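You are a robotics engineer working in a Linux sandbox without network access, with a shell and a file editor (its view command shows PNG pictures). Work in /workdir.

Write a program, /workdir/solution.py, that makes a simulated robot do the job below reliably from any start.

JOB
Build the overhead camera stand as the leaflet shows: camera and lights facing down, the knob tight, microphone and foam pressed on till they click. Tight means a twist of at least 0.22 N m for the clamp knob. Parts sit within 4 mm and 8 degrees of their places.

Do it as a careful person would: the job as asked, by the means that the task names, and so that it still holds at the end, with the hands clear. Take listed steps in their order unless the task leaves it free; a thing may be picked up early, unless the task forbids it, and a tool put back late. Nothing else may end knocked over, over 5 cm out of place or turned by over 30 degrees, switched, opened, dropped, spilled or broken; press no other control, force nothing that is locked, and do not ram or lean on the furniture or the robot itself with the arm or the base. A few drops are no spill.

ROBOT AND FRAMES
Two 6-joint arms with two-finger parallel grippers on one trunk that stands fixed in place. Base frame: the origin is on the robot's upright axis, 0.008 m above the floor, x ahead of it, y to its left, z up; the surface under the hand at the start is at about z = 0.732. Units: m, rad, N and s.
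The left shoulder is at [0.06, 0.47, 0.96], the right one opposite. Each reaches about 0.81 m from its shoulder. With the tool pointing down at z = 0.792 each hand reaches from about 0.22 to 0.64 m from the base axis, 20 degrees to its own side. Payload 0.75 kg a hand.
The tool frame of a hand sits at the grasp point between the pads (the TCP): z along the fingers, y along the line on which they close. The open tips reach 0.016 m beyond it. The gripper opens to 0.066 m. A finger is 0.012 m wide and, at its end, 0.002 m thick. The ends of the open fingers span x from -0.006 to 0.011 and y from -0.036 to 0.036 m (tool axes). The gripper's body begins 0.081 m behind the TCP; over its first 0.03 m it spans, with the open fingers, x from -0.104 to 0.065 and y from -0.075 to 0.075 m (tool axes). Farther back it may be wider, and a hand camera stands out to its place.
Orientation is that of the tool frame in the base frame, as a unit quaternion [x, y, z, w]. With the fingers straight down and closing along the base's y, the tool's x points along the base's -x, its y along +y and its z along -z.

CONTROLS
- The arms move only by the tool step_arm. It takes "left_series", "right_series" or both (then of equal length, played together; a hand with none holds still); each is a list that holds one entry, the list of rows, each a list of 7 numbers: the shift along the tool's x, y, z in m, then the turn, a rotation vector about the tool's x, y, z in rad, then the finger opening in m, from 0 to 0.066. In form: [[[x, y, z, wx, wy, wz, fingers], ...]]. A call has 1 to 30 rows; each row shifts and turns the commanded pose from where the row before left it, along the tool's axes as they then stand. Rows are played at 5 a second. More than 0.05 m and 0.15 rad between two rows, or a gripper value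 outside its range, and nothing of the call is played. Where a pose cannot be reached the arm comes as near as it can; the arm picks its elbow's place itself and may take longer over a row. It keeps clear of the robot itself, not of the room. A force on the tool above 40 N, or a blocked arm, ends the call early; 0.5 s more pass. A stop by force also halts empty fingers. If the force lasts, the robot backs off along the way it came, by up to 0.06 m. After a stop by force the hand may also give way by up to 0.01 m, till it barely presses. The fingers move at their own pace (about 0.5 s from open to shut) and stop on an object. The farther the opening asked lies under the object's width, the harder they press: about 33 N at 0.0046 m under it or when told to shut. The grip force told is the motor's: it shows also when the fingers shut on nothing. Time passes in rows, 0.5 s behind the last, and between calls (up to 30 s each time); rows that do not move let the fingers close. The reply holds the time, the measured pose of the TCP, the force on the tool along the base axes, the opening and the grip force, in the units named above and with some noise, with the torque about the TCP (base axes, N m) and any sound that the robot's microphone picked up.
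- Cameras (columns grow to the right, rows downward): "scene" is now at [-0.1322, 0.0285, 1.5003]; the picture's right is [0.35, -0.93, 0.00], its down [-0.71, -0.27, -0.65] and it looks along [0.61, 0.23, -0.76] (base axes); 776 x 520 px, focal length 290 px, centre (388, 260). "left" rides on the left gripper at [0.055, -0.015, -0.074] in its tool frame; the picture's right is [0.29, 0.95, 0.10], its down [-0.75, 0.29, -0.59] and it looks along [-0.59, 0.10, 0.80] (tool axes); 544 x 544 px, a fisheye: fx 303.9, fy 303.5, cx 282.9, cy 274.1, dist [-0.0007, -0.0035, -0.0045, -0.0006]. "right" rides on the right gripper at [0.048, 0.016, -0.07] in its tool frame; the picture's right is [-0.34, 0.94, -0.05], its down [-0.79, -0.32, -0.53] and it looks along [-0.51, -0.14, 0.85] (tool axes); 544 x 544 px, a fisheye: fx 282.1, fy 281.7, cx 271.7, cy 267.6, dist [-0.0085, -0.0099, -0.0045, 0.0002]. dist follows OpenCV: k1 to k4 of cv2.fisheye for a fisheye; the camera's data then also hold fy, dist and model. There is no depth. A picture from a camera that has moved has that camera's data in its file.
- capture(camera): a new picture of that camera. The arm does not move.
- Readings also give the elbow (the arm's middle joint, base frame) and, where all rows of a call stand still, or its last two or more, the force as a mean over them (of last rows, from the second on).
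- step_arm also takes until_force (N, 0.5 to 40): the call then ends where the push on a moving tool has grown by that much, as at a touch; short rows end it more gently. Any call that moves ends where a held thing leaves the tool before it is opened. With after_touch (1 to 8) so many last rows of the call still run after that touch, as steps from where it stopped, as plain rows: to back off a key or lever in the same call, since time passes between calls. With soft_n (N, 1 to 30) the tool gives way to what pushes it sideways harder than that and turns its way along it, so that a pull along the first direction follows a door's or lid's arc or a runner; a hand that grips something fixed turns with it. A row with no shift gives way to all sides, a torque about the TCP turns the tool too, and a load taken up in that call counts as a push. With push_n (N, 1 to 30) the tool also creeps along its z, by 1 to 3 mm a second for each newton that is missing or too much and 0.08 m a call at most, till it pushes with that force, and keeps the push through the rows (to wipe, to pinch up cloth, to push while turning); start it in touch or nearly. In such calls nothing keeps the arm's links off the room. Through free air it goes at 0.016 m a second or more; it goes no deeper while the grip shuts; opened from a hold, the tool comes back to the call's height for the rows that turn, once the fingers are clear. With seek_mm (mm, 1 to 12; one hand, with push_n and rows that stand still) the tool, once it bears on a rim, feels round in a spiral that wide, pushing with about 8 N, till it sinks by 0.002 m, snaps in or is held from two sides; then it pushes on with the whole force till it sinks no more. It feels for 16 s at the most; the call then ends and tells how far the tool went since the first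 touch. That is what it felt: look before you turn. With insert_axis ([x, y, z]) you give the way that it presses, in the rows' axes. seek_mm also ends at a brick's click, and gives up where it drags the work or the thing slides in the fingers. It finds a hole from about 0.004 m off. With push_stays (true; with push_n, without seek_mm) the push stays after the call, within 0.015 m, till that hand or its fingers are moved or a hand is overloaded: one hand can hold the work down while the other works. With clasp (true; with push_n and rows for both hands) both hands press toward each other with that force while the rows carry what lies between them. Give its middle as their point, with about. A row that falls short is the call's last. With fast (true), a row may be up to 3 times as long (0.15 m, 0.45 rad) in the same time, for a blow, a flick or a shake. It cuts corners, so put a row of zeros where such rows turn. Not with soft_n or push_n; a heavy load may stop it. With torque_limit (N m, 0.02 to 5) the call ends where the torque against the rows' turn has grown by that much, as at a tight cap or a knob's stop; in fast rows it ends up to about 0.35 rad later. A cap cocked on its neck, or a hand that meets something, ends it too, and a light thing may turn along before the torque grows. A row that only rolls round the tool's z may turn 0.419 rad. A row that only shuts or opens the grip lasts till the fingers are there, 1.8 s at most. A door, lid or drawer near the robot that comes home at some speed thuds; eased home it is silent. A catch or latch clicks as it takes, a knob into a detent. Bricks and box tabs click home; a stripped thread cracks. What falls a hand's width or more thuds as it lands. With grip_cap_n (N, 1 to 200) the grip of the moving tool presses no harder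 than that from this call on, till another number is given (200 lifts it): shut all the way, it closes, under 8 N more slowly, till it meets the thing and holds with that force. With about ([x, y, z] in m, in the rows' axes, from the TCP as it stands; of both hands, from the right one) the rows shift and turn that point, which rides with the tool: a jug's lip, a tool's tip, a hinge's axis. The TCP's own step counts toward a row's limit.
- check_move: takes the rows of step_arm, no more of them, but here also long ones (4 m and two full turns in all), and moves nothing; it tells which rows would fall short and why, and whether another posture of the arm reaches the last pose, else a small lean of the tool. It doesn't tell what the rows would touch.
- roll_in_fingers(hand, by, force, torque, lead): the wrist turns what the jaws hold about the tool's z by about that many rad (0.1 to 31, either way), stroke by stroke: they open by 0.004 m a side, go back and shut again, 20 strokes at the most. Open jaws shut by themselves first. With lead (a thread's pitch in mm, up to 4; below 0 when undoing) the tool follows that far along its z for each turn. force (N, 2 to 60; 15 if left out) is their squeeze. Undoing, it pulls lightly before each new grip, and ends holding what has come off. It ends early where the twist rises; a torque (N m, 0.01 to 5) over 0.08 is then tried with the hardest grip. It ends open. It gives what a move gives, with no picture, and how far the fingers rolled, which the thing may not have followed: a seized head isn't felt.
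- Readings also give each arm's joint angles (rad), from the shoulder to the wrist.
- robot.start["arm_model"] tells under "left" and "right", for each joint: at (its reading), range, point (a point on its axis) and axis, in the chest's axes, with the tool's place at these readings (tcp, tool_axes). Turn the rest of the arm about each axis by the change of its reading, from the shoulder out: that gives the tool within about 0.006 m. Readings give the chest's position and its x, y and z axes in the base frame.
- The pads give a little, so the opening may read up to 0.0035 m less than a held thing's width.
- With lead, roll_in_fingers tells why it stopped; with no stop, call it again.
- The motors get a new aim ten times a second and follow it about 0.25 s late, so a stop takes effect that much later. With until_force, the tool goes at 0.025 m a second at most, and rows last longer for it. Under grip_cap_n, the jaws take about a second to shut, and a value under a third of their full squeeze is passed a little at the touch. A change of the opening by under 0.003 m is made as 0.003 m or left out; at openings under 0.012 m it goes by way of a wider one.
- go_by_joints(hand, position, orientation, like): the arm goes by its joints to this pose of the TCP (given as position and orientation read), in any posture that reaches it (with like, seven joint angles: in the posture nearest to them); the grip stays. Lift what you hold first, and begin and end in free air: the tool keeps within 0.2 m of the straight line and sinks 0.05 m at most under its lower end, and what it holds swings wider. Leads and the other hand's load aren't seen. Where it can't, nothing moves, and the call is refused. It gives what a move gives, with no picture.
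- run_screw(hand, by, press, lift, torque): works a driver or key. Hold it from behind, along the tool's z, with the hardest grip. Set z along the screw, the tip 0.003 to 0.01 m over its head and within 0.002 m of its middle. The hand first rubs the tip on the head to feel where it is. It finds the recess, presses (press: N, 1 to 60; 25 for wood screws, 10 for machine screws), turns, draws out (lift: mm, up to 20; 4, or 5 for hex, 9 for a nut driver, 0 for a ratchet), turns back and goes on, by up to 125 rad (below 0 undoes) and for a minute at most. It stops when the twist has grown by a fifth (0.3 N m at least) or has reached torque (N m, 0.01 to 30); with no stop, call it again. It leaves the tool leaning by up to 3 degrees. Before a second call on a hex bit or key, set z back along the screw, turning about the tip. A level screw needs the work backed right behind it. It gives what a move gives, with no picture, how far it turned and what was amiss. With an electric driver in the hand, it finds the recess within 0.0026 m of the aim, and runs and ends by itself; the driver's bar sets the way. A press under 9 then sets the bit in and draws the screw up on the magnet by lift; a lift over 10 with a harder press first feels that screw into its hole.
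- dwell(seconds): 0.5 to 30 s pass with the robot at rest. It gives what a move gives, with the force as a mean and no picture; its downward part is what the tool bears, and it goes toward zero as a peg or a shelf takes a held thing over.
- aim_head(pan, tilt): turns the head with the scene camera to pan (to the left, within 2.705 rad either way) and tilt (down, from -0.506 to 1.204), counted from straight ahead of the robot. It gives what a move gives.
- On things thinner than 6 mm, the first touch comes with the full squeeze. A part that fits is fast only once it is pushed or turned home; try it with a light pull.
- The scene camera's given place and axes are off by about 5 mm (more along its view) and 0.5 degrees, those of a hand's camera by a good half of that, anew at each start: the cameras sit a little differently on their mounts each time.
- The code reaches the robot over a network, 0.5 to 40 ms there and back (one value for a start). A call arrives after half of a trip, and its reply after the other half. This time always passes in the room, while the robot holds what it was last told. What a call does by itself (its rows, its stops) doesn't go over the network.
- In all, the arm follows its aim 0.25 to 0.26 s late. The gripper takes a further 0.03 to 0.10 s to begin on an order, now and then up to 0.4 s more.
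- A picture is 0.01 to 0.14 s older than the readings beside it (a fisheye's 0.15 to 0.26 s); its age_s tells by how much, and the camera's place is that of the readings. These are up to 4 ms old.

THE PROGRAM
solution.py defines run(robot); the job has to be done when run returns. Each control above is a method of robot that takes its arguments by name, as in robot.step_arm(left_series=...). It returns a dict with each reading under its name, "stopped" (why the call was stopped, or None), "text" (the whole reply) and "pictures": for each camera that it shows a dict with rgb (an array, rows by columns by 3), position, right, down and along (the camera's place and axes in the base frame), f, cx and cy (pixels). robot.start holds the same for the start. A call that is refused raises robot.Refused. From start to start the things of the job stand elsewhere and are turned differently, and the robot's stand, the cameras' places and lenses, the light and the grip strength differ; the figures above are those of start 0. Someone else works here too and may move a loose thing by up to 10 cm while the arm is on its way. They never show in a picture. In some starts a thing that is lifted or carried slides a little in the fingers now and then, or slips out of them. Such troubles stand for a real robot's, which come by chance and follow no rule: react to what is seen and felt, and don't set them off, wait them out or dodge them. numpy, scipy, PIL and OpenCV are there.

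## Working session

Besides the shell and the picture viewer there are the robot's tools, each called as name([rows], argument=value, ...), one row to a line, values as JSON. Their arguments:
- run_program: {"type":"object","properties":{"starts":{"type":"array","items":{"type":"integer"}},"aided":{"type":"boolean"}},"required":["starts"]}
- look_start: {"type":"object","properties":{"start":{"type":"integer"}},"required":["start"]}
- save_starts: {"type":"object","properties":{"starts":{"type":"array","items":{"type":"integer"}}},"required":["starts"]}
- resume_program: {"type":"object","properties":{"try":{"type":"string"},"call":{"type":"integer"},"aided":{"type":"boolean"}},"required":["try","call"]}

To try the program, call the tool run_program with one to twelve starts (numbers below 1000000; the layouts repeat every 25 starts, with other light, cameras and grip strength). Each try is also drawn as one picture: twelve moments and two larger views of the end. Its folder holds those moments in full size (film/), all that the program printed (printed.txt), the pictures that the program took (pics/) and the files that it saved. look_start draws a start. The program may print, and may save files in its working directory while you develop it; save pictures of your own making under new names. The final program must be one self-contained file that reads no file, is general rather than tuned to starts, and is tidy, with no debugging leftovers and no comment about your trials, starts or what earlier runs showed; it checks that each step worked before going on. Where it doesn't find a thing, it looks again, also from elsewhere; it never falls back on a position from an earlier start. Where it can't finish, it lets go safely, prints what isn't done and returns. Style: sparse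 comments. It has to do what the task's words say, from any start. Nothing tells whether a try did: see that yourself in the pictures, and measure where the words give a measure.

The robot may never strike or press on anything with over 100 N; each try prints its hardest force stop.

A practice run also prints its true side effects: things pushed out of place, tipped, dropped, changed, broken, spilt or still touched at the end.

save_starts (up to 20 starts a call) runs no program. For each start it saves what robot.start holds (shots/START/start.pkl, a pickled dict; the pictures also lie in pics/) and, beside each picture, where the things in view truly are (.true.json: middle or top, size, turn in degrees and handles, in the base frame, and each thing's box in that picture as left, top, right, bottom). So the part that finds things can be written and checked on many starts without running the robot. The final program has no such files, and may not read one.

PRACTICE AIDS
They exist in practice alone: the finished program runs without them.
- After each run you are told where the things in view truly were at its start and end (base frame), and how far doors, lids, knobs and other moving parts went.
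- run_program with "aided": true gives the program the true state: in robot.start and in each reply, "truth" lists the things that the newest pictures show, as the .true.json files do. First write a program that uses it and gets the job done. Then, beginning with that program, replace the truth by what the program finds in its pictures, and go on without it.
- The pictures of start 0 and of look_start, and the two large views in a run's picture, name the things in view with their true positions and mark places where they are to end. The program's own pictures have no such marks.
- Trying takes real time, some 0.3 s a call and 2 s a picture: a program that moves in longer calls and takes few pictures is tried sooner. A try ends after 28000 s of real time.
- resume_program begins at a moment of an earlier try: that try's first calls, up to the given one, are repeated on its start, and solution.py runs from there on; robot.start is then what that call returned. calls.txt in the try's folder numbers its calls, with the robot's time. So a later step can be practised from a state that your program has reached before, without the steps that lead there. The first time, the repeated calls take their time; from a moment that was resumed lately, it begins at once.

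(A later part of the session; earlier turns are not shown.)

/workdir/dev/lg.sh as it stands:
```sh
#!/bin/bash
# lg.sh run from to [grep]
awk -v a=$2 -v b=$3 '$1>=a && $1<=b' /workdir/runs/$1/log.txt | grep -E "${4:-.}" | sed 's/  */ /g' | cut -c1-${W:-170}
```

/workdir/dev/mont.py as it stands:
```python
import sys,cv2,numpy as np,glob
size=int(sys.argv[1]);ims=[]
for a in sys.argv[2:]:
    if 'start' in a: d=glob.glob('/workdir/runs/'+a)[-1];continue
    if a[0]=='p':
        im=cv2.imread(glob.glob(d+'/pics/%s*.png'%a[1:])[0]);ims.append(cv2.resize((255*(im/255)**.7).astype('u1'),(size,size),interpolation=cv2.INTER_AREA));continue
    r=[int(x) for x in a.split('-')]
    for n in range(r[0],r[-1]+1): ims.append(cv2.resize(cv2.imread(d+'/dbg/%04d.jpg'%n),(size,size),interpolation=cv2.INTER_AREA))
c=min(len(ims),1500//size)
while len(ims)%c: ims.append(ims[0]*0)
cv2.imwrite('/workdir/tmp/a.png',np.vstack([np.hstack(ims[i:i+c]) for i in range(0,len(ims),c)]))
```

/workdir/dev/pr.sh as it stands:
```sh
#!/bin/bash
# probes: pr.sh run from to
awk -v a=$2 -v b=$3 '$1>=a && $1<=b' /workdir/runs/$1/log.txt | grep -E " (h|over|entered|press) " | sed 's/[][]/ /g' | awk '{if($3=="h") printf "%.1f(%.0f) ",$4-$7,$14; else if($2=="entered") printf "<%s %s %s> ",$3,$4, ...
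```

```bash
cd /workdir && dev/pr.sh 021_start72 650 1250 | cut -c1-200; echo; dev/pr.sh 021_start69 1023 1640 | cut -c1-200
```

```text
687 4.3: 3.4(4) 3.9(6) 
696 4.3: 5.5(2) 5.7(4) 5.1(7) 
706 5.1: 7.0(2) 4.6(3) 4.8(6) 
717 5.1: 5.4(4) 4.6(6) 
728 5.1: 4.3(2) 3.8(3) 4.0(6) 
741 5.1: 5.0(3) 5.4(7) 
748 5.4: 5.9(5) 5.6(6) 
759 5.6: 5.6(2) 5.5(4) 5.0(6) 
773 5.6: 6.1(3) 5.5(7) 
786 5.6: 7.5(6) 
792 5.8: 5.5(3) 5.6(6) 
809 5.8: 5.3(2) 5.3(4) 4.9(7) 
825 5.8: 5.2(2) 4.9(3) 5.0(7) 
835 5.8: 7.2(5) 4.9(6) 
844 5.8: 5.8(4) 6.0(6) 
867 4.3: 6.5(6) 
878 5.8: 8.0(5) 5.9(7) 
887 5.8: 6.4(1) 5.1(4) 5.9(6) 
903 5.8: 5.2(3) 6.1(6) 
910 5.8: 5.3(1) 5.7(4) 5.9(7) 
927 5.8: 7.1(2) 8.1(6) 
942 5.8: 6.8(4) 4.7(5) 
953 5.8: 6.6(1) 7.0(3) 5.4(6) 
965 5.8: 6.2(4) 6.3(6) 
975 5.8: 7.5(4) 7.5(6) 
990 5.8: 5.9(4) 5.7(6) 
1007 5.8: 5.3(3) 4.0(6) 
1015 5.8: 5.4(3) 5.4(7) 
1025 5.8: 7.6(4) 6.9(6) 
1042 5.8: 5.5(2) 6.2(5) 5.4(9) 
1064 4.3: 5.5(6) 
1072 5.5: 5.5(2) 5.8(5) 5.2(9) 
1086 5.5: 5.6(4) 4.8(7) 
1096 5.5: 5.4(6) 
1110 5.5: 6.5(3) 5.2(9) 
1127 5.5: 5.9(2) 5.4(4) 5.7(9) 
1143 5.8: 7.9(2) 7.3(6) 
1158 5.8: 4.2(3) 5.1(6) 
1170 5.8: 5.9(3) 5.5(4) 5.5(8) 
1179 5.8: 5.0(2) 5.2(6) 
1194 5.8: 7.0(4) 7.3(7) 
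1204 5.8: 7.5(1) 4.9(2) 5.2(5) 4.7(6) 
1218 5.8: 6.1(2) 5.8(4) 5.3(6) 
1234 5.8: 5.4(3) 5.6(5) 5.2(8) 
1247 5.8: 5.6(2) 6.0(5) 


1056 9.0: 6.5(1) 6.2(2) <0.6 5.2 0.3> 6.1(7) 5.8(7) 5.4(3) 5.6(5) <0.5 4.8 0.6> 
1073 9.0: 7.7(2) 5.7(2) <0.5 5.9 0.1> 5.0(6) 5.2(7) 4.0(1) 4.0(4) <0.4 2.9 0.1> 
1094 9.0: 8.5(1) 7.1(2) 7.1(7) <1.5 6.1 0.3> 6.2(10) 7.0(4) <1.3 6.0 0.6> 
1106 9.0: 8.3(1) 6.5(1) 4.7(2) <0.8 5.0 0.4> 5.8(5) 5.1(10) 4.5(5) <0.4 4.7 0.1> 
1122 9.0: 7.7(1) 5.2(2) <1.2 5.5 0.2> 5.5(7) 3.6(3) 3.3(6) <0.2 2.7 0.4> 
1144 9.0: 6.5(-0) 5.8(1) <0.7 4.8 0.3> 3.3(2) 2.5(8) 2.3(6) <0.6 2.5 0.2> 
1164 9.0: 7.0(2) 5.7(2) <0.8 6.3 0.2> 5.8(8) 6.0(3) 5.9(9) <0.9 4.8 0.7> 
1179 9.0: 6.8(1) 5.1(0) <2.4 5.8 0.1> 5.5(7) 5.0(8) <1.7 5.6 0.2> 
1200 9.0: 8.4(-0) 5.0(1) <1.1 5.4 0.3> 3.4(5) 3.0(6) 3.0(6) 2.4(12) 2.4(3) 3.6(7) <0.2 2.9 0.4> 
1222 9.0: 7.8(1) 5.6(3) <0.4 6.6 0.6> 4.3(1) 3.4(3) 2.7(9) 3.7(2) 4.0(4) <0.2 2.9 0.3> 
1244 9.0: 7.5(1) 5.4(1) <1.0 5.5 0.2> 6.5(5) 6.7(8) 5.7(2) 6.0(4) <1.2 5.2 0.6> 
1262 9.0: 7.5(1) 7.1(3) 7.3(7) 
1275 9.0: 8.8(1) 5.8(2) <0.7 5.0 0.2> 3.9(6) 3.5(9) 3.3(6) <0.7 2.2 0.4> 
1295 9.0: 6.9(2) 7.1(-0) 6.9(5) <1.1 5.8 0.7> 6.3(10) 5.6(8) <0.6 5.4 0.6> 
1317 9.0: 9.9(2) 9.3(0) 5.1(2) <0.3 4.7 0.5> 4.1(2) 3.1(8) 3.5(4) <0.4 2.7 0.4> 
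1350 9.0: 6.9(-0) 7.1(3) 5.9(4) <0.7 4.9 0.2> 3.1(4) 3.8(6) 3.9(8) 3.4(8) <0.5 2.7 0.2> 
1370 9.0: 6.9(1) 6.0(2) <0.7 4.9 0.3> 5.3(8) 4.4(6) <0.6 4.8 0.2> 
1391 9.0: 10.1(1) 7.1(1) 4.5(-0) <0.1 4.6 0.0> 5.2(2) 4.5(7) 3.4(10) 4.0(4) <0.4 3.1 0.1> 
1413 9.0: 10.2(1) 8.7(1) 7.1(1) 4.2(2) <1.0 5.3 0.4> 3.8(4) 4.1(7) 3.4(7) <0.2 2.8 0.2> 
1435 9.0: 8.4(1) 7.5(3) 7.2(5) 
1450 9.0: 9.4(1) 7.8(1) 6.7(1) 6.6(5) 7.1(8) 
1462 9.0: 8.6(2) 6.8(2) 6.6(4) 6.2(6) <1.3 5.6 1.2> 5.9(3) 6.0(8) 5.7(2) 6.0(8) <0.9 5.2 0.7> 
1485 9.0: 8.8(1) 7.0(2) 7.4(3) 6.7(10) <2.1 6.1 1.1> 6.3(5) 6.7(9) 7.2(2) 7.2(9) <1.7 6.2 0.6> 
1510 9.0: 8.5(1) 6.6(1) 4.0(1) <0.7 3.7 0.5> 3.7(2) 3.7(5) 3.0(9) 2.7(4) <0.4 2.8 0.1> 
1525 9.0: 7.8(2) 5.4(1) <0.8 5.0 0.5> 4.1(6) 3.3(8) 3.3(4) <0.1 2.9 0.3> 
1545 9.0: 7.5(0) 7.7(3) 7.6(6) 
1563 9.0: 6.8(2) 5.9(3) <1.0 5.4 0.2> 6.2(6) 5.7(9) 6.5(3) 6.4(8) <1.1 5.3 0.6> 
1584 9.0: 8.1(1) 3.5(2) <1.1 3.6 0.7> 3.8(8) 3.5(7) <0.5 2.8 0.1> 
1600 9.0: 6.4(3) 5.8(1) <1.0 5.3 0.3> 3.3(4) 3.7(6) 2.7(8) 2.1(6) <0.8 2.6 0.1> 
1623 9.0: 6.6(1) 4.3(-0) <1.2 4.3 0.4> 4.1(4) 2.6(9) 2.2(4) <0.7 3.0 0.3> 
```

```bash
cd /workdir && dev/pr.sh 021_start55 347 790 | cut -c1-200;  dev/pr.sh 021_start55 1224 1727 | cut -c1-200; dev/pr.sh 021_start51 800 1165 | cut -c1-200; 
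```

```text
384 13.5: 7.8(-0) <1.6 6.7 1.1> 5.8(2) 5.9(4) 6.6(6) 5.5(9) 5.3(2) 5.5(2) <0.1 5.8 0.4> 
405 13.5: 12.9(2) 10.4(2) <0.3 10.3 0.6> 5.2(4) 5.3(3) 5.7(5) <2.1 5.7 0.4> 
423 13.5: 13.2(1) 13.5(3) 13.6(6) 
433 13.6: 13.3(1) 12.6(1) 7.4(2) <0.7 7.2 0.4> 6.1(0) 6.1(6) 6.3(7) 5.6(10) 5.6(1) 5.9(6) <3.2 5.6 0.7> 
457 13.6: 13.7(5) 13.8(6) 
474 13.8: 13.1(2) 10.5(2) <0.7 10.2 0.2> 5.6(2) 5.3(3) 5.8(6) <1.7 6.0 0.9> 
494 13.8: 13.3(0) 12.5(3) 12.9(5) 
510 13.8: 13.8(-0) 11.8(0) 7.8(0) <0.6 8.0 0.2> 6.2(2) 6.0(0) 6.0(3) 5.1(8) 5.9(1) 6.0(6) <1.9 6.2 0.8> 
530 13.8: 12.8(-0) 8.5(0) <0.5 9.1 0.2> 7.4(0) 5.3(6) 5.6(7) <1.2 5.7 0.6> 
550 13.8: 15.0(1) 14.0(2) 14.4(3) 13.5(5) 
567 13.8: 14.6(-0) 14.4(6) 
581 14.4: 13.4(1) 13.1(4) 13.1(7) 
592 14.4: 14.4(1) 10.3(0) <0.4 10.8 0.1> 6.8(1) 5.9(5) 4.8(6) 6.5(1) 4.9(6) <0.6 5.6 0.7> 
611 14.4: 14.5(-0) 12.8(1) 9.0(-0) <0.3 9.5 0.6> 5.3(2) 5.6(-0) 6.1(4) <2.6 5.5 1.1> 
628 14.4: 13.6(1) 10.5(1) <0.8 10.7 0.3> 5.7(0) 6.2(2) 5.9(2) <1.4 5.5 0.3> 
660 13.5: 12.0(1) 7.8(-1) <1.1 8.0 0.3> 6.9(1) 6.4(2) 6.4(4) 5.6(7) 5.7(2) 6.3(2) <0.9 5.8 0.4> 
677 13.5: 13.1(1) 8.5(0) <0.9 8.5 0.3> 6.3(1) 6.5(4) 5.7(7) 6.6(1) 6.0(7) <2.1 6.0 1.3> 
698 13.5: 10.4(1) <0.4 10.0 0.3> 5.8(1) 5.1(4) 5.2(6) <0.5 5.6 0.2> 
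709 13.5: 11.0(0) 10.1(1) <0.9 9.6 0.4> 5.6(0) 6.0(2) 5.4(2) <1.3 5.7 0.7> 
729 13.5: 13.0(-1) 11.3(1) 5.7(5) <1.8 5.9 0.2> 6.7(1) 6.0(5) 6.3(5) 5.7(8) 6.0(3) 6.6(6) <2.0 5.7 0.6> 
751 13.5: 11.9(1) 9.7(1) <0.2 10.0 0.3> 5.8(2) 6.9(0) 6.2(5) 4.8(7) 5.4(0) 5.9(3) <0.9 5.5 0.7> 
774 13.5: 14.3(2) 12.2(1) 8.7(-3) <1.1 9.5 0.5> 5.5(6) 6.6(5) <1.7 5.4 0.5> 

1257 4.2: 2.3(2) 1.1(3) <2.1 0.5 0.5> 1.1(1) 0.4(6) <3.3 0.0 0.7> 
1276 4.2: 5.5(3) 6.4(7) 
1293 5.7: 5.9(1) 4.5(3) 5.7(5) 
1305 5.7: 4.6(2) 5.7(2) 5.3(6) 
1316 5.7: 5.8(2) 4.5(1) 4.8(4) 0.1(5) <4.2 0.0 0.6> 
1336 5.7: 5.3(1) 4.4(2) 2.6(2) <3.4 1.8 0.7> 
1353 5.7: 4.7(4) 5.7(2) 5.4(5) 
1369 5.7: 5.0(0) 2.9(1) <3.2 2.6 0.4> 
1387 5.7: 4.8(2) 2.9(1) <2.2 1.8 0.4> 0.9(3) 1.0(5) <3.1 0.5 0.7> 
1406 5.7: 5.0(1) 5.2(3) 4.7(4) 5.1(7) 
1417 5.7: 2.7(1) <3.3 2.5 0.4> 
1434 5.7: 6.5(1) 4.1(1) 2.1(2) <4.1 1.0 0.6> 
1446 5.7: 7.7(1) 5.6(2) 5.1(1) 1.5(1) <3.8 1.2 0.6> 
1464 5.7: 6.9(2) 5.6(2) 3.9(2) 1.8(2) <3.6 2.1 0.9> 
1484 5.7: 5.8(3) 5.7(3) 2.4(1) <2.9 2.8 0.8> 3.2(-5) 2.8(0) 2.0(3) 1.4(4) 1.0(3) 2.1(2) <3.5 0.7 1.0> 
1520 4.2: 5.2(4) 4.9(4) 4.6(5) 
1533 4.6: 4.1(1) 5.0(3) 4.9(6) 
1551 5.0: 6.0(3) 1.0(2) <3.6 0.7 0.8> 
1567 5.0: 3.2(2) 4.0(4) 4.2(6) 
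1578 5.0: 5.0(2) 4.9(3) 3.7(6) 
1590 5.0: 5.2(1) 2.6(1) 1.3(2) <3.0 0.5 0.7> 
1604 5.0: 4.3(2) 3.5(2) 1.3(3) <3.4 0.8 0.8> 
1619 5.0: 5.5(2) 1.5(1) <3.4 1.8 0.8> 
1631 5.0: 5.5(1) 4.6(2) 2.4(2) 1.2(2) <3.0 0.5 0.8> 1.0(2) 0.6(5) <3.3 0.2 0.6> 
1646 5.0: 6.0(4) 6.0(5) 
1658 5.7: 4.8(1) 4.1(4) 1.1(2) <2.6 0.8 0.6> 0.5(3) 0.3(5) <3.3 -0.2 0.4> 
1672 5.7: 5.2(2) 1.6(1) <3.0 1.0 0.3> 0.5(3) 0.0(4) <4.5 0.1 0.5> 
1684 5.7: 5.6(1) 3.9(1) 1.0(3) <3.3 0.5 0.4> 
1694 5.7: 5.9(1) 3.0(0) 2.9(0) <2.3 1.2 1.0> 1.0(2) 1.2(6) <3.3 0.6 0.6> 
1714 5.7: 5.5(2) 6.1(4) 5.6(4) 1.4(4) <2.5 1.0 1.2> 1.5(2) 1.4(4) <3.0 0.5 0.9> 

851 4.2: 4.7(2) 1.4(2) <0.9 2.9 0.6> 
861 4.2: 4.8(2) 2.4(4) 1.2(8) <1.1 2.3 1.1> 1.8(-3) 1.9(3) 1.4(12) <1.0 2.1 0.6> 
883 4.2: 5.1(2) 3.5(2) 2.0(4) 1.8(8) <0.1 2.4 0.6> 1.9(7) 2.2(6) <0.5 2.5 0.4> 
897 4.2: 4.5(1) 1.6(2) 2.0(4) 2.3(10) <0.0 2.4 0.5> 2.3(8) 2.1(9) <0.7 2.4 0.2> 
918 4.2: 4.4(3) 5.7(3) 5.7(4) 
930 5.7: 7.0(1) 5.6(3) 4.5(3) 4.6(4) 4.3(6) 
942 5.7: 3.7(1) 4.0(2) 4.6(8) 
958 5.7: 5.4(3) 2.6(2) <1.0 4.0 0.5> 2.1(4) 1.3(6) 1.7(6) <0.9 2.4 0.4> 
980 5.7: 5.0(1) 3.4(6) <0.8 4.3 0.3> 
996 5.7: 5.5(2) 4.7(3) 1.9(4) <0.9 2.3 0.5> 1.4(7) 1.2(6) <0.7 2.1 0.5> 
1015 5.7: 6.1(3) 5.2(2) 3.7(2) 2.8(9) <0.4 2.4 0.9> 1.8(-1) 2.2(4) <0.6 2.5 0.7> 
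1033 5.7: 6.2(2) 3.3(2) 1.8(4) <0.9 2.4 0.4> 2.2(6) 1.5(7) 0.7(6) <1.0 2.3 0.3> 
1054 5.7: 5.8(3) 6.5(6) 
1062 5.7: 5.8(2) 5.2(5) 5.0(6) 
1076 5.7: 3.9(2) 3.9(6) 14.8(1) 5.5(2) 0.6(4) 
1136 4.2: 2.4(2) 1.8(4) 1.3(4) <0.2 2.0 0.7> 2.1(6) <0.1 2.1 1.2> 
1152 4.2: 1.8(3) 1.7(4) 1.4(6) <0.6 2.1 0.6> 1.6(1) 1.6(3) 0.6(7) <0.8 1.1 0.9> 
```

```bash
cd /workdir && W=150 dev/lg.sh 021_start55 1224 1320 | grep -vE "see [0-9]+ . (post|yoke|spacer|boom|washer|knob)"; W=150 dev/lg.sh 021_start72 650 730 | grep -vE "see [0-9]+ . (post|yoke|spacer|boom|washer|knob)"
```

```text
1224 see 917 l base track ok 0.60 n180 s16 [-3.6 -2.6 -0.2 -1.7 3.6 -6.3]
1224 misfit knob 0.8 -0.0 0.2
1224 ===== battery t 1628 cpu 106
1229 board [0.535 0.016 0.748] -95.28
1229 see 924 r base track ok 0.73 n358 s7 [2.9 1.5 0.5 2.4 1.2 7.0]
1229 see 925 r foam track ok 0.64 n115 s0 [0.1 0.5 -0.0 -0.7 -1.7 0.4]
1229 see 926 r camera track ok 0.56 n298 s3 [-0.3 -1.3 -0.1 1.2 0.1 -1.3]
1229 see 927 r microphone track ok 0.67 n118 s1 [0.8 -0.1 -0.1 0.1 2.6 -0.1]
1229 see 928 r battery recognise foot 0 ok 0.79 n129 s0 [-1.2 -0.4 0.9 22.5 26.2 -25.3]
1232 board [0.534 0.017 0.748] -95.04
1232 see 929 r base track ok 0.61 n513 s1 [1.3 -0.3 -0.1 0.6 0.2 1.1]
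1232 see 930 r foam track ok 0.62 n114 s0 [0.1 0.3 0.1 1.9 -1.7 0.2]
1232 see 931 r camera track ok 0.60 n178 s1 [0.8 -0.2 0.2 -0.9 -1.2 1.5]
1232 see 932 r microphone track ok 0.49 n67 s0 [0.0 0.1 0.1 0.7 2.3 -0.0]
1232 see 933 r battery track ok 0.71 n172 s6 [0.0 1.1 -0.8 4.5 -29.2 -0.2]
1232 plan battery ((right [0.343 -0.231 0.743] lean 29 w 30 1) (right [0.538 -0.042 0.761] lean 37 w 30 5.4))
1237 see 934 r battery track ok 0.87 n166 s5 [-3.0 -1.3 -0.1 14.8 -6.6 -3.9]
1239 see 935 r battery track ok 0.83 n166 s0 [-0.7 0.4 -0.2 -1.9 -0.2 0.0]
1242 r at part [-0.1 -0.3 0.2 3.8 -3.9 0.8] F [-0.5 -0.8 1.5] w 44.2 
1243 r closed 29.53 F [-0.800 0.500 0.700] w 28.5 
1245 see 936 r battery track ok 0.68 n140 s2 [1.2 -0.2 1.5 -14.8 6.2 8.4]
1245 in hand vs plan [0.9 -0.1 1.7 -7.3 2.7 5.5]
1245 plan battery ((right [0.538 -0.042 0.761] lean 37 w 30 6.6))
1248 see 937 r battery track ok 0.67 n138 s1 [-0.4 0.2 0.2 14.2 -19.3 -10.7]
1248 see 938 r base track ok 0.55 n583 s2 [-0.8 1.3 -0.6 0.8 -0.6 -2.4]
1253 see 942 r battery track ok 0.65 n137 s1 [-0.8 -0.0 -0.2 -1.4 2.1 -3.7]
1253 see 943 r base track BAD 0.35 n487 s1 [-0.0 0.3 -0.1 1.2 0.4 -0.5]
1254 see 946 l base track ok 0.79 n797 s1 [0.5 0.1 0.0 1.6 -0.1 -0.7]
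1254 see 951 l battery track ok 0.57 n133 s10 [1.6 0.2 1.1 0.5 -7.4 2.5]
1257 r over 4.2 [0.000 0.000 0.000] [-0.2 -0.1 -0.0 -1.9 0.9 -1.9] F [-0.5 -0.6 -1.4] w 28.5 
1258 r h 2.2 [-0.2 -0.8 -0.1 0.3 3.2 -2.5] F [-4.6 -2.0 1.8] w 28.5 
1259 r h 0.2 [0.1 -0.6 -0.9 1.5 2.7 -4.1] F [-3.3 -0.6 2.8] w 28.5 
1260 see 952 r battery track ok 0.70 n115 s1 [-0.7 0.1 -0.2 4.9 2.8 1.6]
1260 see 953 r base track BAD 0.33 n434 s2 [0.6 0.3 0.1 0.4 -0.8 0.9]
1260 entered 2.1 0.5 0.5
1261 r h -1.7 [0.1 -1.8 -2.8 -3.6 3.5 -3.1] F [0.0 1.3 0.6] w 28.5 
1262 r h -3.7 [-0.3 -1.6 -4.1 -8.6 0.2 0.7] F [-3.4 -2.3 6.1] w 28.5 
1263 see 956 r battery track ok 0.76 n115 s1 [-0.9 -0.0 -0.2 -3.1 2.6 6.2]
1263 see 957 r base track BAD 0.32 n443 s2 [0.4 0.3 0.0 0.1 0.2 -0.3]
1263 entered 3.3 0.0 0.7
1266 see 960 r battery track ok 0.77 n115 s1 [-0.9 0.0 -0.2 -1.1 3.1 -2.8]
1266 see 961 r base track BAD 0.32 n443 s3 [1.2 -0.3 0.1 1.9 -1.2 -3.1]
1267 see 964 l base track ok 0.81 n773 s1 [0.2 -0.3 0.1 -0.6 0.8 -2.5]
1267 see 969 l battery track ok 0.47 n118 s5 [0.6 0.1 0.7 -0.7 -3.4 0.6]
1276 r over 4.2 [0.000 0.000 0.000] [-0.1 0.3 -0.3 -6.6 -0.7 -3.2] F [-0.5 -0.4 -2.8] w 28.5 
1277 r h 2.5 [-1.0 -0.9 -3.0 -0.9 9.2 -5.4] F [-3.7 -3.1 3.3] w 28.5 
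1278 r h -0.0 [-2.0 -1.1 -6.4 -7.7 5.9 1.5] F [-2.5 -1.7 6.6] w 28.5 
1283 see 970 r battery track ok 0.65 n138 s1 [-0.3 -0.1 -0.1 -2.1 -0.2 -8.0]
1283 see 971 r base track ok 0.60 n472 s2 [0.6 -0.0 0.3 0.6 -1.8 -1.7]
1284 see 974 l base track ok 0.66 n813 s3 [0.2 -0.5 1.0 2.2 0.7 -0.9]
1284 see 980 l battery track BAD 0.29 n78 s3 [0.5 0.0 0.5 -3.0 -0.9 0.6]
1293 r over 5.7 [0.000 0.000 0.000] [-0.6 -1.1 -1.4 -11.3 -0.2 2.0] F [1.4 0.5 -0.9] w 28.5 
1294 r h 5.1 [-0.3 -1.2 -0.8 1.7 2.6 -1.0] F [-5.1 -2.2 0.6] w 28.5 
1295 r h 2.0 [-1.2 -0.1 -2.5 -0.0 0.8 7.1] F [-1.1 -0.8 2.9] w 28.5 
1296 r h -0.0 [-1.3 -1.6 -5.7 -7.7 2.7 5.1] F [-2.6 -2.3 5.1] w 28.5 
1299 see 981 r battery track ok 0.66 n137 s0 [-0.4 0.0 -0.1 -1.7 -1.0 -0.8]
1299 see 982 r base track ok 0.59 n474 s0 [0.3 -0.0 0.1 -0.5 -0.0 -1.5]
1300 see 985 l base track ok 0.65 n835 s28 [-1.0 -0.4 -0.4 -0.2 0.9 3.9]
1300 see 991 l battery track BAD 0.39 n82 s6 [1.1 -0.0 0.6 -3.8 -1.3 1.3]
1305 r over 5.7 [0.700 0.000 0.000] [0.1 -0.3 0.4 -1.5 1.6 -4.3] F [-0.4 -0.4 -1.9] w 28.5 
1306 r h 3.2 [0.5 -0.4 -1.4 -3.9 0.3 -2.8] F [-1.8 -0.9 2.1] w 28.5 
1307 r h 1.2 [-2.8 -1.5 -4.5 -7.0 10.1 1.5] F [-4.3 -2.5 1.5] w 28.5 
1308 r h -1.3 [-2.4 -2.5 -6.6 -12.4 7.4 1.9] F [1.3 -0.7 5.8] w 28.5 
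1311 see 992 r battery track ok 0.69 n136 s0 [-0.2 0.0 -0.0 1.1 1.4 7.6]
1311 see 993 r base track ok 0.60 n521 s8 [-0.1 -0.2 -0.5 1.4 -1.2 -2.4]
1312 see 996 l base track ok 0.66 n867 s1 [-0.0 0.0 0.0 0.7 0.2 1.6]
1312 see 1002 l battery track ok 0.53 n74 s6 [0.8 -0.1 0.5 -6.9 2.0 -0.7]
1316 r over 5.7 [-0.350 0.606 0.000] [0.2 -0.2 -0.8 -5.6 -0.4 -2.2] F [2.5 1.3 -1.0] w 28.5 
1317 r h 4.5 [-0.2 -0.3 -1.3 -0.3 0.7 1.0] F [-3.2 -2.1 1.8] w 28.5 
1318 r h 2.0 [-0.8 -1.2 -2.5 -5.4 4.2 0.8] F [-2.4 -0.1 1.2] w 28.5 
1319 r h -0.0 [-1.0 -2.1 -4.8 -3.7 5.4 1.1] F [-3.7 -2.1 4.2] w 28.5 
1320 r h -2.5 [1.1 -2.6 -2.6 -4.8 1.6 1.2] F [1.9 2.1 5.3] w 28.5 
650 ===== battery t 1054 cpu 90
654 board [0.501 0.069 0.757] -91.52
654 see 454 r base track ok 0.67 n98 s0 [-0.0 -0.3 -0.3 -0.2 0.5 1.3]
654 see 455 r camera track ok 0.47 n65 s1 [-0.5 -0.5 0.8 1.0 1.3 1.4]
654 see 456 r battery recognise foot 4 ok 0.83 n166 s0 [2.0 -0.2 -0.8 12.1 15.5 -11.3]
657 board [0.501 0.068 0.757] -91.54
657 see 457 r base track ok 0.80 n355 s3 [-0.4 -0.9 0.1 3.9 0.9 0.1]
657 see 458 r foam track ok 0.68 n117 s2 [1.2 -0.4 -0.4 -10.2 -10.7 0.0]
657 see 459 r microphone track ok 0.72 n104 s0 [0.3 0.4 0.3 -4.5 0.7 0.1]
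657 see 460 r battery track ok 0.83 n166 s9 [0.7 0.8 0.4 -14.2 -20.5 7.2]
657 plan battery ((left [0.496 -0.072 0.754] lean 37 w 48 2.9) (left [0.516 0.159 0.769] lean 38 w 48 5.7))
664 see 461 l battery track ok 0.75 n172 s2 [-1.3 -0.0 -1.7 1.9 -3.0 3.4]
666 see 462 l battery track ok 0.66 n172 s1 [-1.3 -0.9 -0.5 8.3 2.8 0.1]
671 l at part [0.3 0.5 0.6 5.6 -12.8 -0.7] F [1.5 -0.9 -1.0] w 61.9 
672 l closed 48.27 F [-0.100 -0.100 -0.400] w 47.6 
674 see 463 l battery track ok 0.73 n120 s7 [-0.2 2.7 2.6 36.3 -23.8 12.0]
674 in hand vs plan [-0.1 1.8 3.3 18.7 -18.3 6.6]
674 plan battery ((left [0.516 0.159 0.769] lean 39 w 48 5.5))
679 see 464 l battery track ok 0.67 n120 s2 [0.3 0.4 0.9 31.0 -4.4 -0.8]
679 see 465 l base track ok 0.78 n582 s7 [0.1 0.4 0.3 4.0 -5.8 -2.3]
684 see 467 l battery track ok 0.63 n120 s1 [0.1 0.3 0.4 16.5 -13.3 0.9]
684 see 468 l battery rival BAD 0.66 n120 s0 [0.9 0.2 2.2 -74.6 -97.7 7.6]
684 see 469 l base track ok 0.79 n600 s10 [-1.9 0.2 -0.7 0.3 3.8 -0.8]
685 see 471 r base track ok 0.64 n620 s5 [2.1 -0.5 -0.5 -1.1 -1.3 1.7]
685 see 477 r battery track ok 0.45 n101 s1 [-0.1 -0.3 -0.1 -18.6 -2.5 1.2]
687 l over 4.3 [0.000 0.000 0.000] [0.2 -0.0 -0.1 1.5 -4.4 -0.1] F [-2.3 1.1 1.0] w 47.3 
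688 l h 2.5 [0.0 -0.2 -0.9 0.8 -1.3 1.9] F [-1.8 3.2 3.6] w 47.3 
689 l h 0.5 [-0.8 -0.6 -3.4 3.9 0.9 1.2] F [-2.6 4.4 6.0] w 47.3 
692 see 478 l battery track ok 0.64 n120 s1 [0.2 0.2 0.5 16.3 -14.0 5.4]
692 see 479 l battery rival BAD 0.64 n120 s0 [0.4 0.7 1.5 19.4 -48.0 18.2]
692 see 480 l base track ok 0.78 n604 s3 [1.4 -0.3 0.1 -0.2 -1.2 2.5]
693 see 482 r base track ok 0.67 n574 s31 [-1.3 0.1 0.0 -0.5 0.7 -2.4]
693 see 488 r battery track ok 0.60 n100 s11 [-0.3 0.1 0.7 -22.7 6.7 0.4]
696 l over 4.3 [0.000 0.000 0.000] [-0.3 0.0 -1.0 -1.4 2.6 2.1] F [0.600 -0.500 0.300] w 47.3 
697 l h 3.3 [-0.7 0.0 -2.2 -0.6 5.6 0.8] F [-0.8 1.1 2.0] w 47.3 
698 l h 1.3 [-1.3 1.1 -4.4 4.8 8.2 1.9] F [-4.9 2.5 3.7] w 47.3 
699 l h -1.2 [-0.6 1.4 -6.3 6.9 4.6 2.0] F [-5.1 4.1 6.6] w 47.3 
704 see 489 l battery track ok 0.61 n120 s2 [0.2 0.2 0.2 -0.2 -24.2 7.5]
704 see 490 l battery rival BAD 0.63 n120 s0 [0.4 0.5 0.9 28.5 -56.4 16.4]
704 see 491 l base track ok 0.79 n603 s6 [0.4 -0.1 0.5 -0.2 -0.7 1.6]
705 see 493 r base track BAD 0.09 n597 s1 [-0.0 -0.0 0.1 0.5 0.6 2.9]
705 see 499 r battery track BAD 0.37 n101 s5 [0.3 -0.4 -0.4 -9.2 -12.7 2.7]
706 l over 5.1 [0.000 0.000 0.000] [-0.2 -0.1 -1.4 1.3 2.2 -2.8] F [-3.9 0.6 1.1] w 47.3 
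707 l h 4.5 [-1.6 -0.7 -2.5 -3.6 5.8 -2.6] F [-4.6 1.7 2.5] w 47.3 
708 l h 2.5 [-0.6 -0.7 -2.1 -3.6 -0.3 -3.2] F [-2.8 2.9 3.0] w 47.3 
709 l h 0.5 [-0.6 -0.4 -4.3 -1.9 1.7 -1.3] F [-4.4 3.4 6.3] w 47.3 
712 see 500 l battery track ok 0.63 n120 s1 [0.1 0.1 0.2 -1.3 -19.2 2.3]
712 see 501 l battery rival BAD 0.65 n120 s0 [0.4 0.3 0.8 31.0 -49.9 13.4]
712 see 502 l base track ok 0.79 n601 s1 [0.3 -0.2 0.2 0.3 -1.0 2.1]
713 see 504 r base track BAD 0.12 n598 s14 [1.0 0.4 0.2 0.1 0.2 -5.5]
713 see 510 r battery track BAD 0.26 n100 s5 [0.6 -0.1 0.1 16.2 -7.9 1.7]
717 l over 5.1 [0.700 0.000 0.000] [0.1 -0.3 0.5 -6.2 -6.2 -4.4] F [1.200 0.300 -1.200] w 47.3 
718 l h 2.6 [0.6 1.3 -2.8 4.9 0.7 2.9] F [-3.4 1.2 4.1] w 47.3 
719 l h 0.6 [0.6 0.4 -4.0 4.6 -0.7 7.5] F [-8.2 4.2 6.5] w 47.3 
722 see 511 l battery track ok 0.65 n120 s1 [0.1 0.1 0.2 3.8 -15.3 3.6]
722 see 512 l base track ok 0.79 n591 s1 [-0.4 -0.1 0.2 0.2 -0.6 1.1]
723 see 514 r base track BAD 0.12 n583 s16 [0.9 -0.1 0.3 -1.5 -0.9 -3.1]
723 see 520 r battery track BAD 0.42 n100 s4 [0.5 -0.2 -0.2 -2.9 2.3 1.6]
728 l over 5.1 [-0.350 0.606 0.000] [-0.1 0.2 -0.4 4.4 0.6 -2.5] F [2.7 -1.3 -2.4] w 47.3 
729 l h 3.5 [0.3 -0.7 -0.8 -0.9 -0.1 -1.1] F [-3.8 1.3 1.6] w 47.3 
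730 l h 1.4 [0.0 -0.6 -2.4 -0.6 4.3 4.3] F [-5.2 3.2 2.9] w 47.3 
```

```bash
cd /workdir && python3 dev/mont.py 400 021_start55 942 943 946 951 952 953 && cp tmp/a.png tmp/a1.png && python3 dev/mont.py 400 021_start72 462 463 467 477 488 489 493 511 && cp tmp/a.png tmp/a2.png
```

```text
(no output)
```

View /workdir/tmp/a1.png

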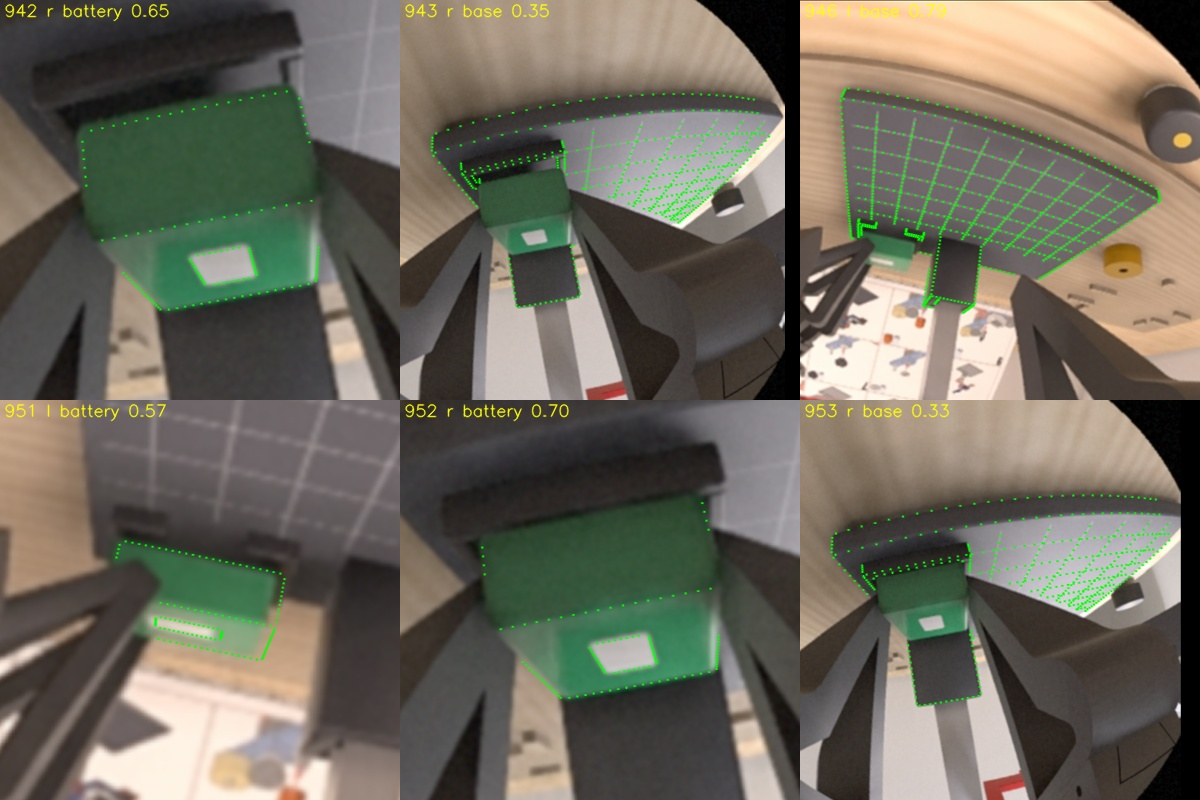

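View /workdir/tmp/a2.png

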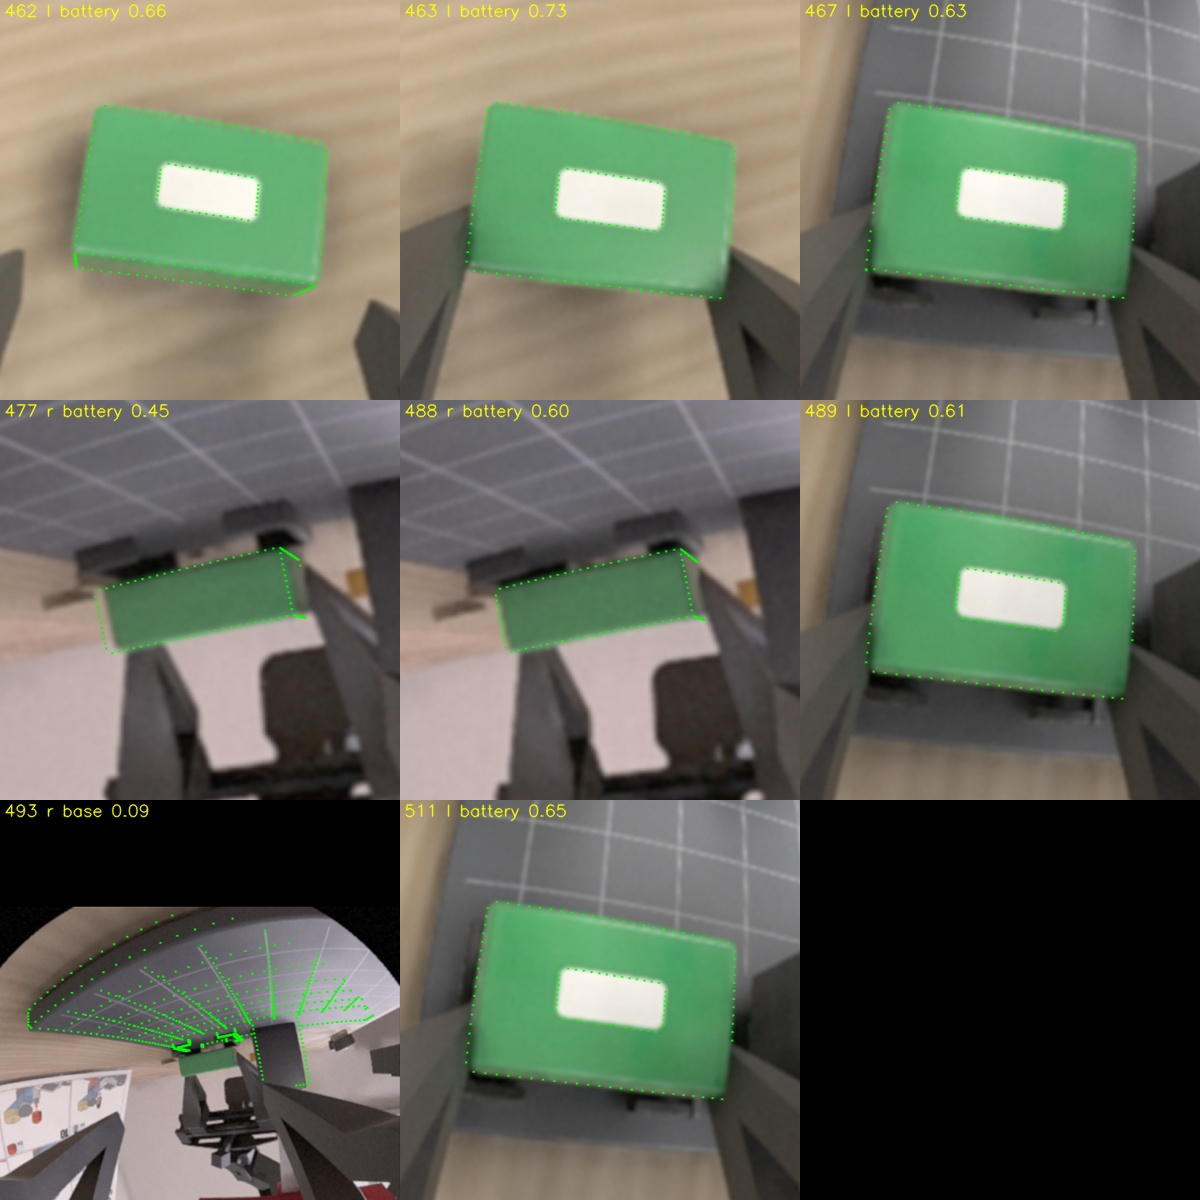

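```bash
cd /workdir && cat dev/ck.py dev/dump.py dev/ed.py; ls -la tmp/m_0*; ls dev; tail -n +40 src/a_geom.py
```

```text
exec(open('/workdir/dev/data.py').read())
sys.path.insert(0,'/workdir/dev');import replay
def ck(run,n):
    n=max(int(os.path.basename(f)[:-4]) for f in glob.glob('/workdir/runs/%s/ck/*.pkl'%run) if int(os.path.basename(f)[:-4])<=n)
    class U(pickle.Unpickler):
        def persistent_load(s,i): return None if i=='robot' else KIT[i[1:]] if i[0]=='K' else globals()[i[1:]]
    b=U(open('/workdir/runs/%s/ck/%d.pkl'%(run,n),'rb')).load();b.world.redraw();return b
@functools.lru_cache(4)
def rec(run): return replay.load('/workdir/runs/'+run)
def pic(b,run,n):
    R=rec(run);n=next(i for i in range(n,len(R)) if R[i][0]=='capture');c=R[n][1]['camera'];k=sum(isinstance(r,dict) and c in r['pictures'] for _,_,r in R[:n])
    f=sorted(glob.glob('/workdir/runs/%s/pics/*_%s.png'%(run,c)),key=lambda f:int(os.path.basename(f).split('_')[0]))[k];p=dict(R[n][2]['pictures'][c],rgb=cv2.imread(f)[...,::-1].copy())
    for a in b.arms:
        a.read(next(r for _,_,r in R[n::-1] if isinstance(r,dict) and a.name+'_joint angles' in r))
    class F:
        def capture(camera): return {'pictures':{c:p}}
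        def dwell(seconds): return b.arms[0].reply
    b.world.robot=F;v=b.world.capture(b.world.head if c=='scene' else b.arms[c=='right']);v.rgb=p['rgb'];return v
def overlay(b,v,things,size=500):
    im=cv2.resize((255*(v.rgb/255.)**.75).astype('u1'),None,fx=2,fy=2,interpolation=cv2.INTER_CUBIC)
    for t in things:
        if t.known:
            for u in v.edges(t.shape,b.world.expect(v,t)[0])[1]: cv2.circle(im,(int(u[0]*32+8),int(u[1]*32+8)),20,(0,255,0),-1,cv2.LINE_AA,4)
    return im
_ck=ck
def ck(run,n):
    b=_ck(run,n);b.world.rest=None
    for a in b.arms: a.signs=np.array([-a.side,1,1,-a.side,1,-a.side])
    return b
def mview(o):
    class C: q=None;white=o['white']
    rgb=cv2.imread(o['meta']['file'])[...,::-1].copy();v=View(dict(o['meta'],rgb=rgb),C);v.rgb=rgb;v.blockers=np.split(o['blockers'].astype(float),np.cumsum(o['sizes'])[:-1]);return v
def crop(v,uvs,size=370,pad=14):
    al=uvs[0];c=(al.min(0)+al.max(0))/2;r=np.ptp(al,axis=0).max()/2+pad;z=size/2/r
    im=cv2.warpAffine((255*(v.rgb/255.)**.7).astype('u1'),np.array([[z,0,size/2-z*c[0]],[0,z,size/2-z*c[1]]]),(size,size),flags=cv2.INTER_CUBIC)
    for uv,col in zip(uvs,((255,0,255),(0,255,255))):
        for u in (uv-c)*z+size/2: cv2.circle(im,(int(u[0]*16),int(u[1]*16)),12,col,-1,cv2.LINE_AA,4)
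    return im
def shape_of(name,scale,draw=None):
    m=Shape(scale,KIT[name].pitch);(draw or KIT[name].draw)(m);return m.finish()
def dumps(): return [dict(o,run=os.path.basename(f)[2:-4]) for f in sorted(glob.glob('/workdir/tmp/m_*.pkl')) for o in pickle.load(open(f,'rb'))]
import sys,pickle,os
sys.path.insert(0,'/workdir/dev');import replay,glob,numpy as np
for run,stop in [a.split(':') for a in sys.argv[1:]]:
    d='/workdir/runs/'+run;os.chdir('/workdir/runs/replay')
    f=d+'/solution.py';G={};exec(compile(open(f).read(),f,'exec'),G)
    rp=replay.Replay(d,int(stop));out=[];files={c:list(v) for c,v in rp.pics.items()}
    V0=G['View'].__init__
    def init(s,picture,camera):
        V0(s,picture,camera);c=camera.name;s.meta=dict({k:v for k,v in picture.items() if k!='rgb'},file=files[c][len(files[c])-len(rp.pics[c])-1],cam=c,call=rp.i-1)
    G['View'].__init__=init
    def lm(w,v,th,m,tag,good):
        if m.count>=6 and tag=='track' and v.q is not None:
            seat=G['inv'](v.pose)@[t for t in w.things if t.name==th.kind.seat[0]][0].pose if th.kind.seat and [t for t in w.things if t.name==th.kind.seat[0]][0].known else None
            out.append(dict(meta=v.meta,name=th.name,M=m.M.copy(),score=m.score,count=m.count,scale=w.drawn_scale,white=v.camera.white,blockers=[b.astype('f4') for b in v.blockers],parent=getattr(th.parent,'name',None),eye=v.pose,carrier=seat))
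    G['log_match']=lm;G['log_checkpoint']=G['log_view']=G['log']=G['log_arm']=lambda *a:None
    try: G['_run'](rp)
    except replay.End as e: print(run,e)
    for o in out:
        o['sizes']=[len(b) for b in o['blockers']];o['blockers']=np.vstack(o['blockers'])
    pickle.dump(out,open('/workdir/tmp/m_%s.pkl'%run,'wb'));print(run,len(out))
def ed(f,*pairs):
    p='/workdir/'+(f if '/' in f else 'src/'+f);s=open(p).read()
    for a,b in zip(pairs[::2],pairs[1::2]):
        assert s.count(a)==1,(f,s.count(a),a)
        s=s.replace(a,b)
    open(p,'w').write(s)
def between(f,a,b,new):
    p='/workdir/'+(f if '/' in f else 'src/'+f);s=open(p).read();assert s.count(a)==1,(f,s.count(a),a)
    i=s.index(a);j=s.index(b,i+1) if b else len(s)
    open(p,'w').write(s[:i]+new+s[j:])
-rw-r--r-- 1 agent agent 11897637 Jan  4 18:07 tmp/m_021_start51.pkl
-rw-r--r-- 1 agent agent 13050942 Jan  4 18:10 tmp/m_021_start53.pkl
-rw-r--r-- 1 agent agent  8683129 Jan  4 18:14 tmp/m_021_start55.pkl
-rw-r--r-- 1 agent agent 10902095 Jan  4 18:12 tmp/m_021_start56.pkl
-rw-r--r-- 1 agent agent 12115619 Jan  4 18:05 tmp/m_021_start59.pkl
-rw-r--r-- 1 agent agent 11729421 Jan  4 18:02 tmp/m_021_start63.pkl
-rw-r--r-- 1 agent agent  7964514 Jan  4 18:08 tmp/m_021_start69.pkl
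-rw-r--r-- 1 agent agent  5145534 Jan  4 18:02 tmp/m_021_start72.pkl
__pycache__
an1.py
an10.py
an11.py
an12.py
an13.py
an14.py
an15.py
an16.py
an17.py
an18.py
an19.py
an2.py
an20.py
an21.py
an22.py
an23.py
an24.py
an25.py
an26.py
an27.py
an3.py
an4.py
an5.py
an6.py
an7.py
an8.py
an9.py
ck.py
data.py
dbg.py
dump.py
e1.py
e2.py
e3.py
e4.py
e5.py
e6.py
e7.py
e8.py
ed.py
fit0.py
lg.sh
lib.py
main.py
mem.sh
mis.py
models.py
mont.py
p25.sh
plan25.py
pr.sh
replay.py
resume.py
sc.py
sum.py
u.py
v0.py
x0.py
x1.py


def pose(R=np.eye(3), p=np.zeros(3)):
    T = np.zeros(np.broadcast_shapes(np.shape(R)[:-2], np.shape(p)[:-1]) + (4, 4))
    T[..., :3, :3], T[..., :3, 3], T[..., 3, 3] = R, p, 1
    return T


def turn(axis, angles):
    """Poses turned about a coordinate axis (0, 1 or 2)."""
    i, j = (axis + 1) % 3, (axis + 2) % 3
    T = np.tile(np.eye(4), np.shape(angles) + (1, 1))
    T[..., i, i] = T[..., j, j] = np.cos(angles)
    T[..., j, i] = np.sin(angles)
    T[..., i, j] = -T[..., j, i]
    return T


def spins(count):
    return turn(2, np.arange(count) * 2 * np.pi / count)


def inv(T):
    R = np.swapaxes(T[..., :3, :3], -1, -2)
    return pose(R, -(R @ T[..., :3, 3:])[..., 0])


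def apply(T, points):
    shift = T[..., None, :3, 3] if np.ndim(points) > 1 else T[..., :3, 3]
    return np.asarray(points) @ np.swapaxes(T[..., :3, :3], -1, -2) + shift


def moved(T, shift):
    return pose(T[..., :3, :3], T[..., :3, 3] + shift)


def turned(T, R, pivot):
    return pose(R, pivot - R @ pivot) @ T


def step(d):
    """The pose of a shift and a rotation vector."""
    return pose(rot(d[3:]), d[:3])


def gap(A, B):
    """The step from A to B in the axes of A."""
    D = inv(A) @ B
    return np.r_[D[:3, 3], rotvec(D[:3, :3])]


def skew(v):
    return np.array([[0, -v[2], v[1]], [v[2], 0, -v[0]], [-v[1], v[0], 0]])


def adjoint(T):
    A = np.zeros((6, 6))
    A[:3, :3] = A[3:, 3:] = T[:3, :3]
    A[:3, 3:] = skew(T[:3, 3]) @ T[:3, :3]
    return A


def swing(a, b):
    """The shortest rotation from direction a to direction b."""
    return rot(unit(np.cross(a, b) + 1e-11 * X) * angle(a, b))


def angle(a, b):
    return np.arctan2(norm(np.cross(a, b), axis=-1), np.sum(np.multiply(a, b), -1))


def heading(v):
    return np.arctan2(v[..., 1], v[..., 0])


def ramp(value, zero, one):
    return np.clip((value - zero) / (one - zero), 0, 1)


def wrap(a, period=2 * np.pi):
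    return (a + period / 2) % period - period / 2
```

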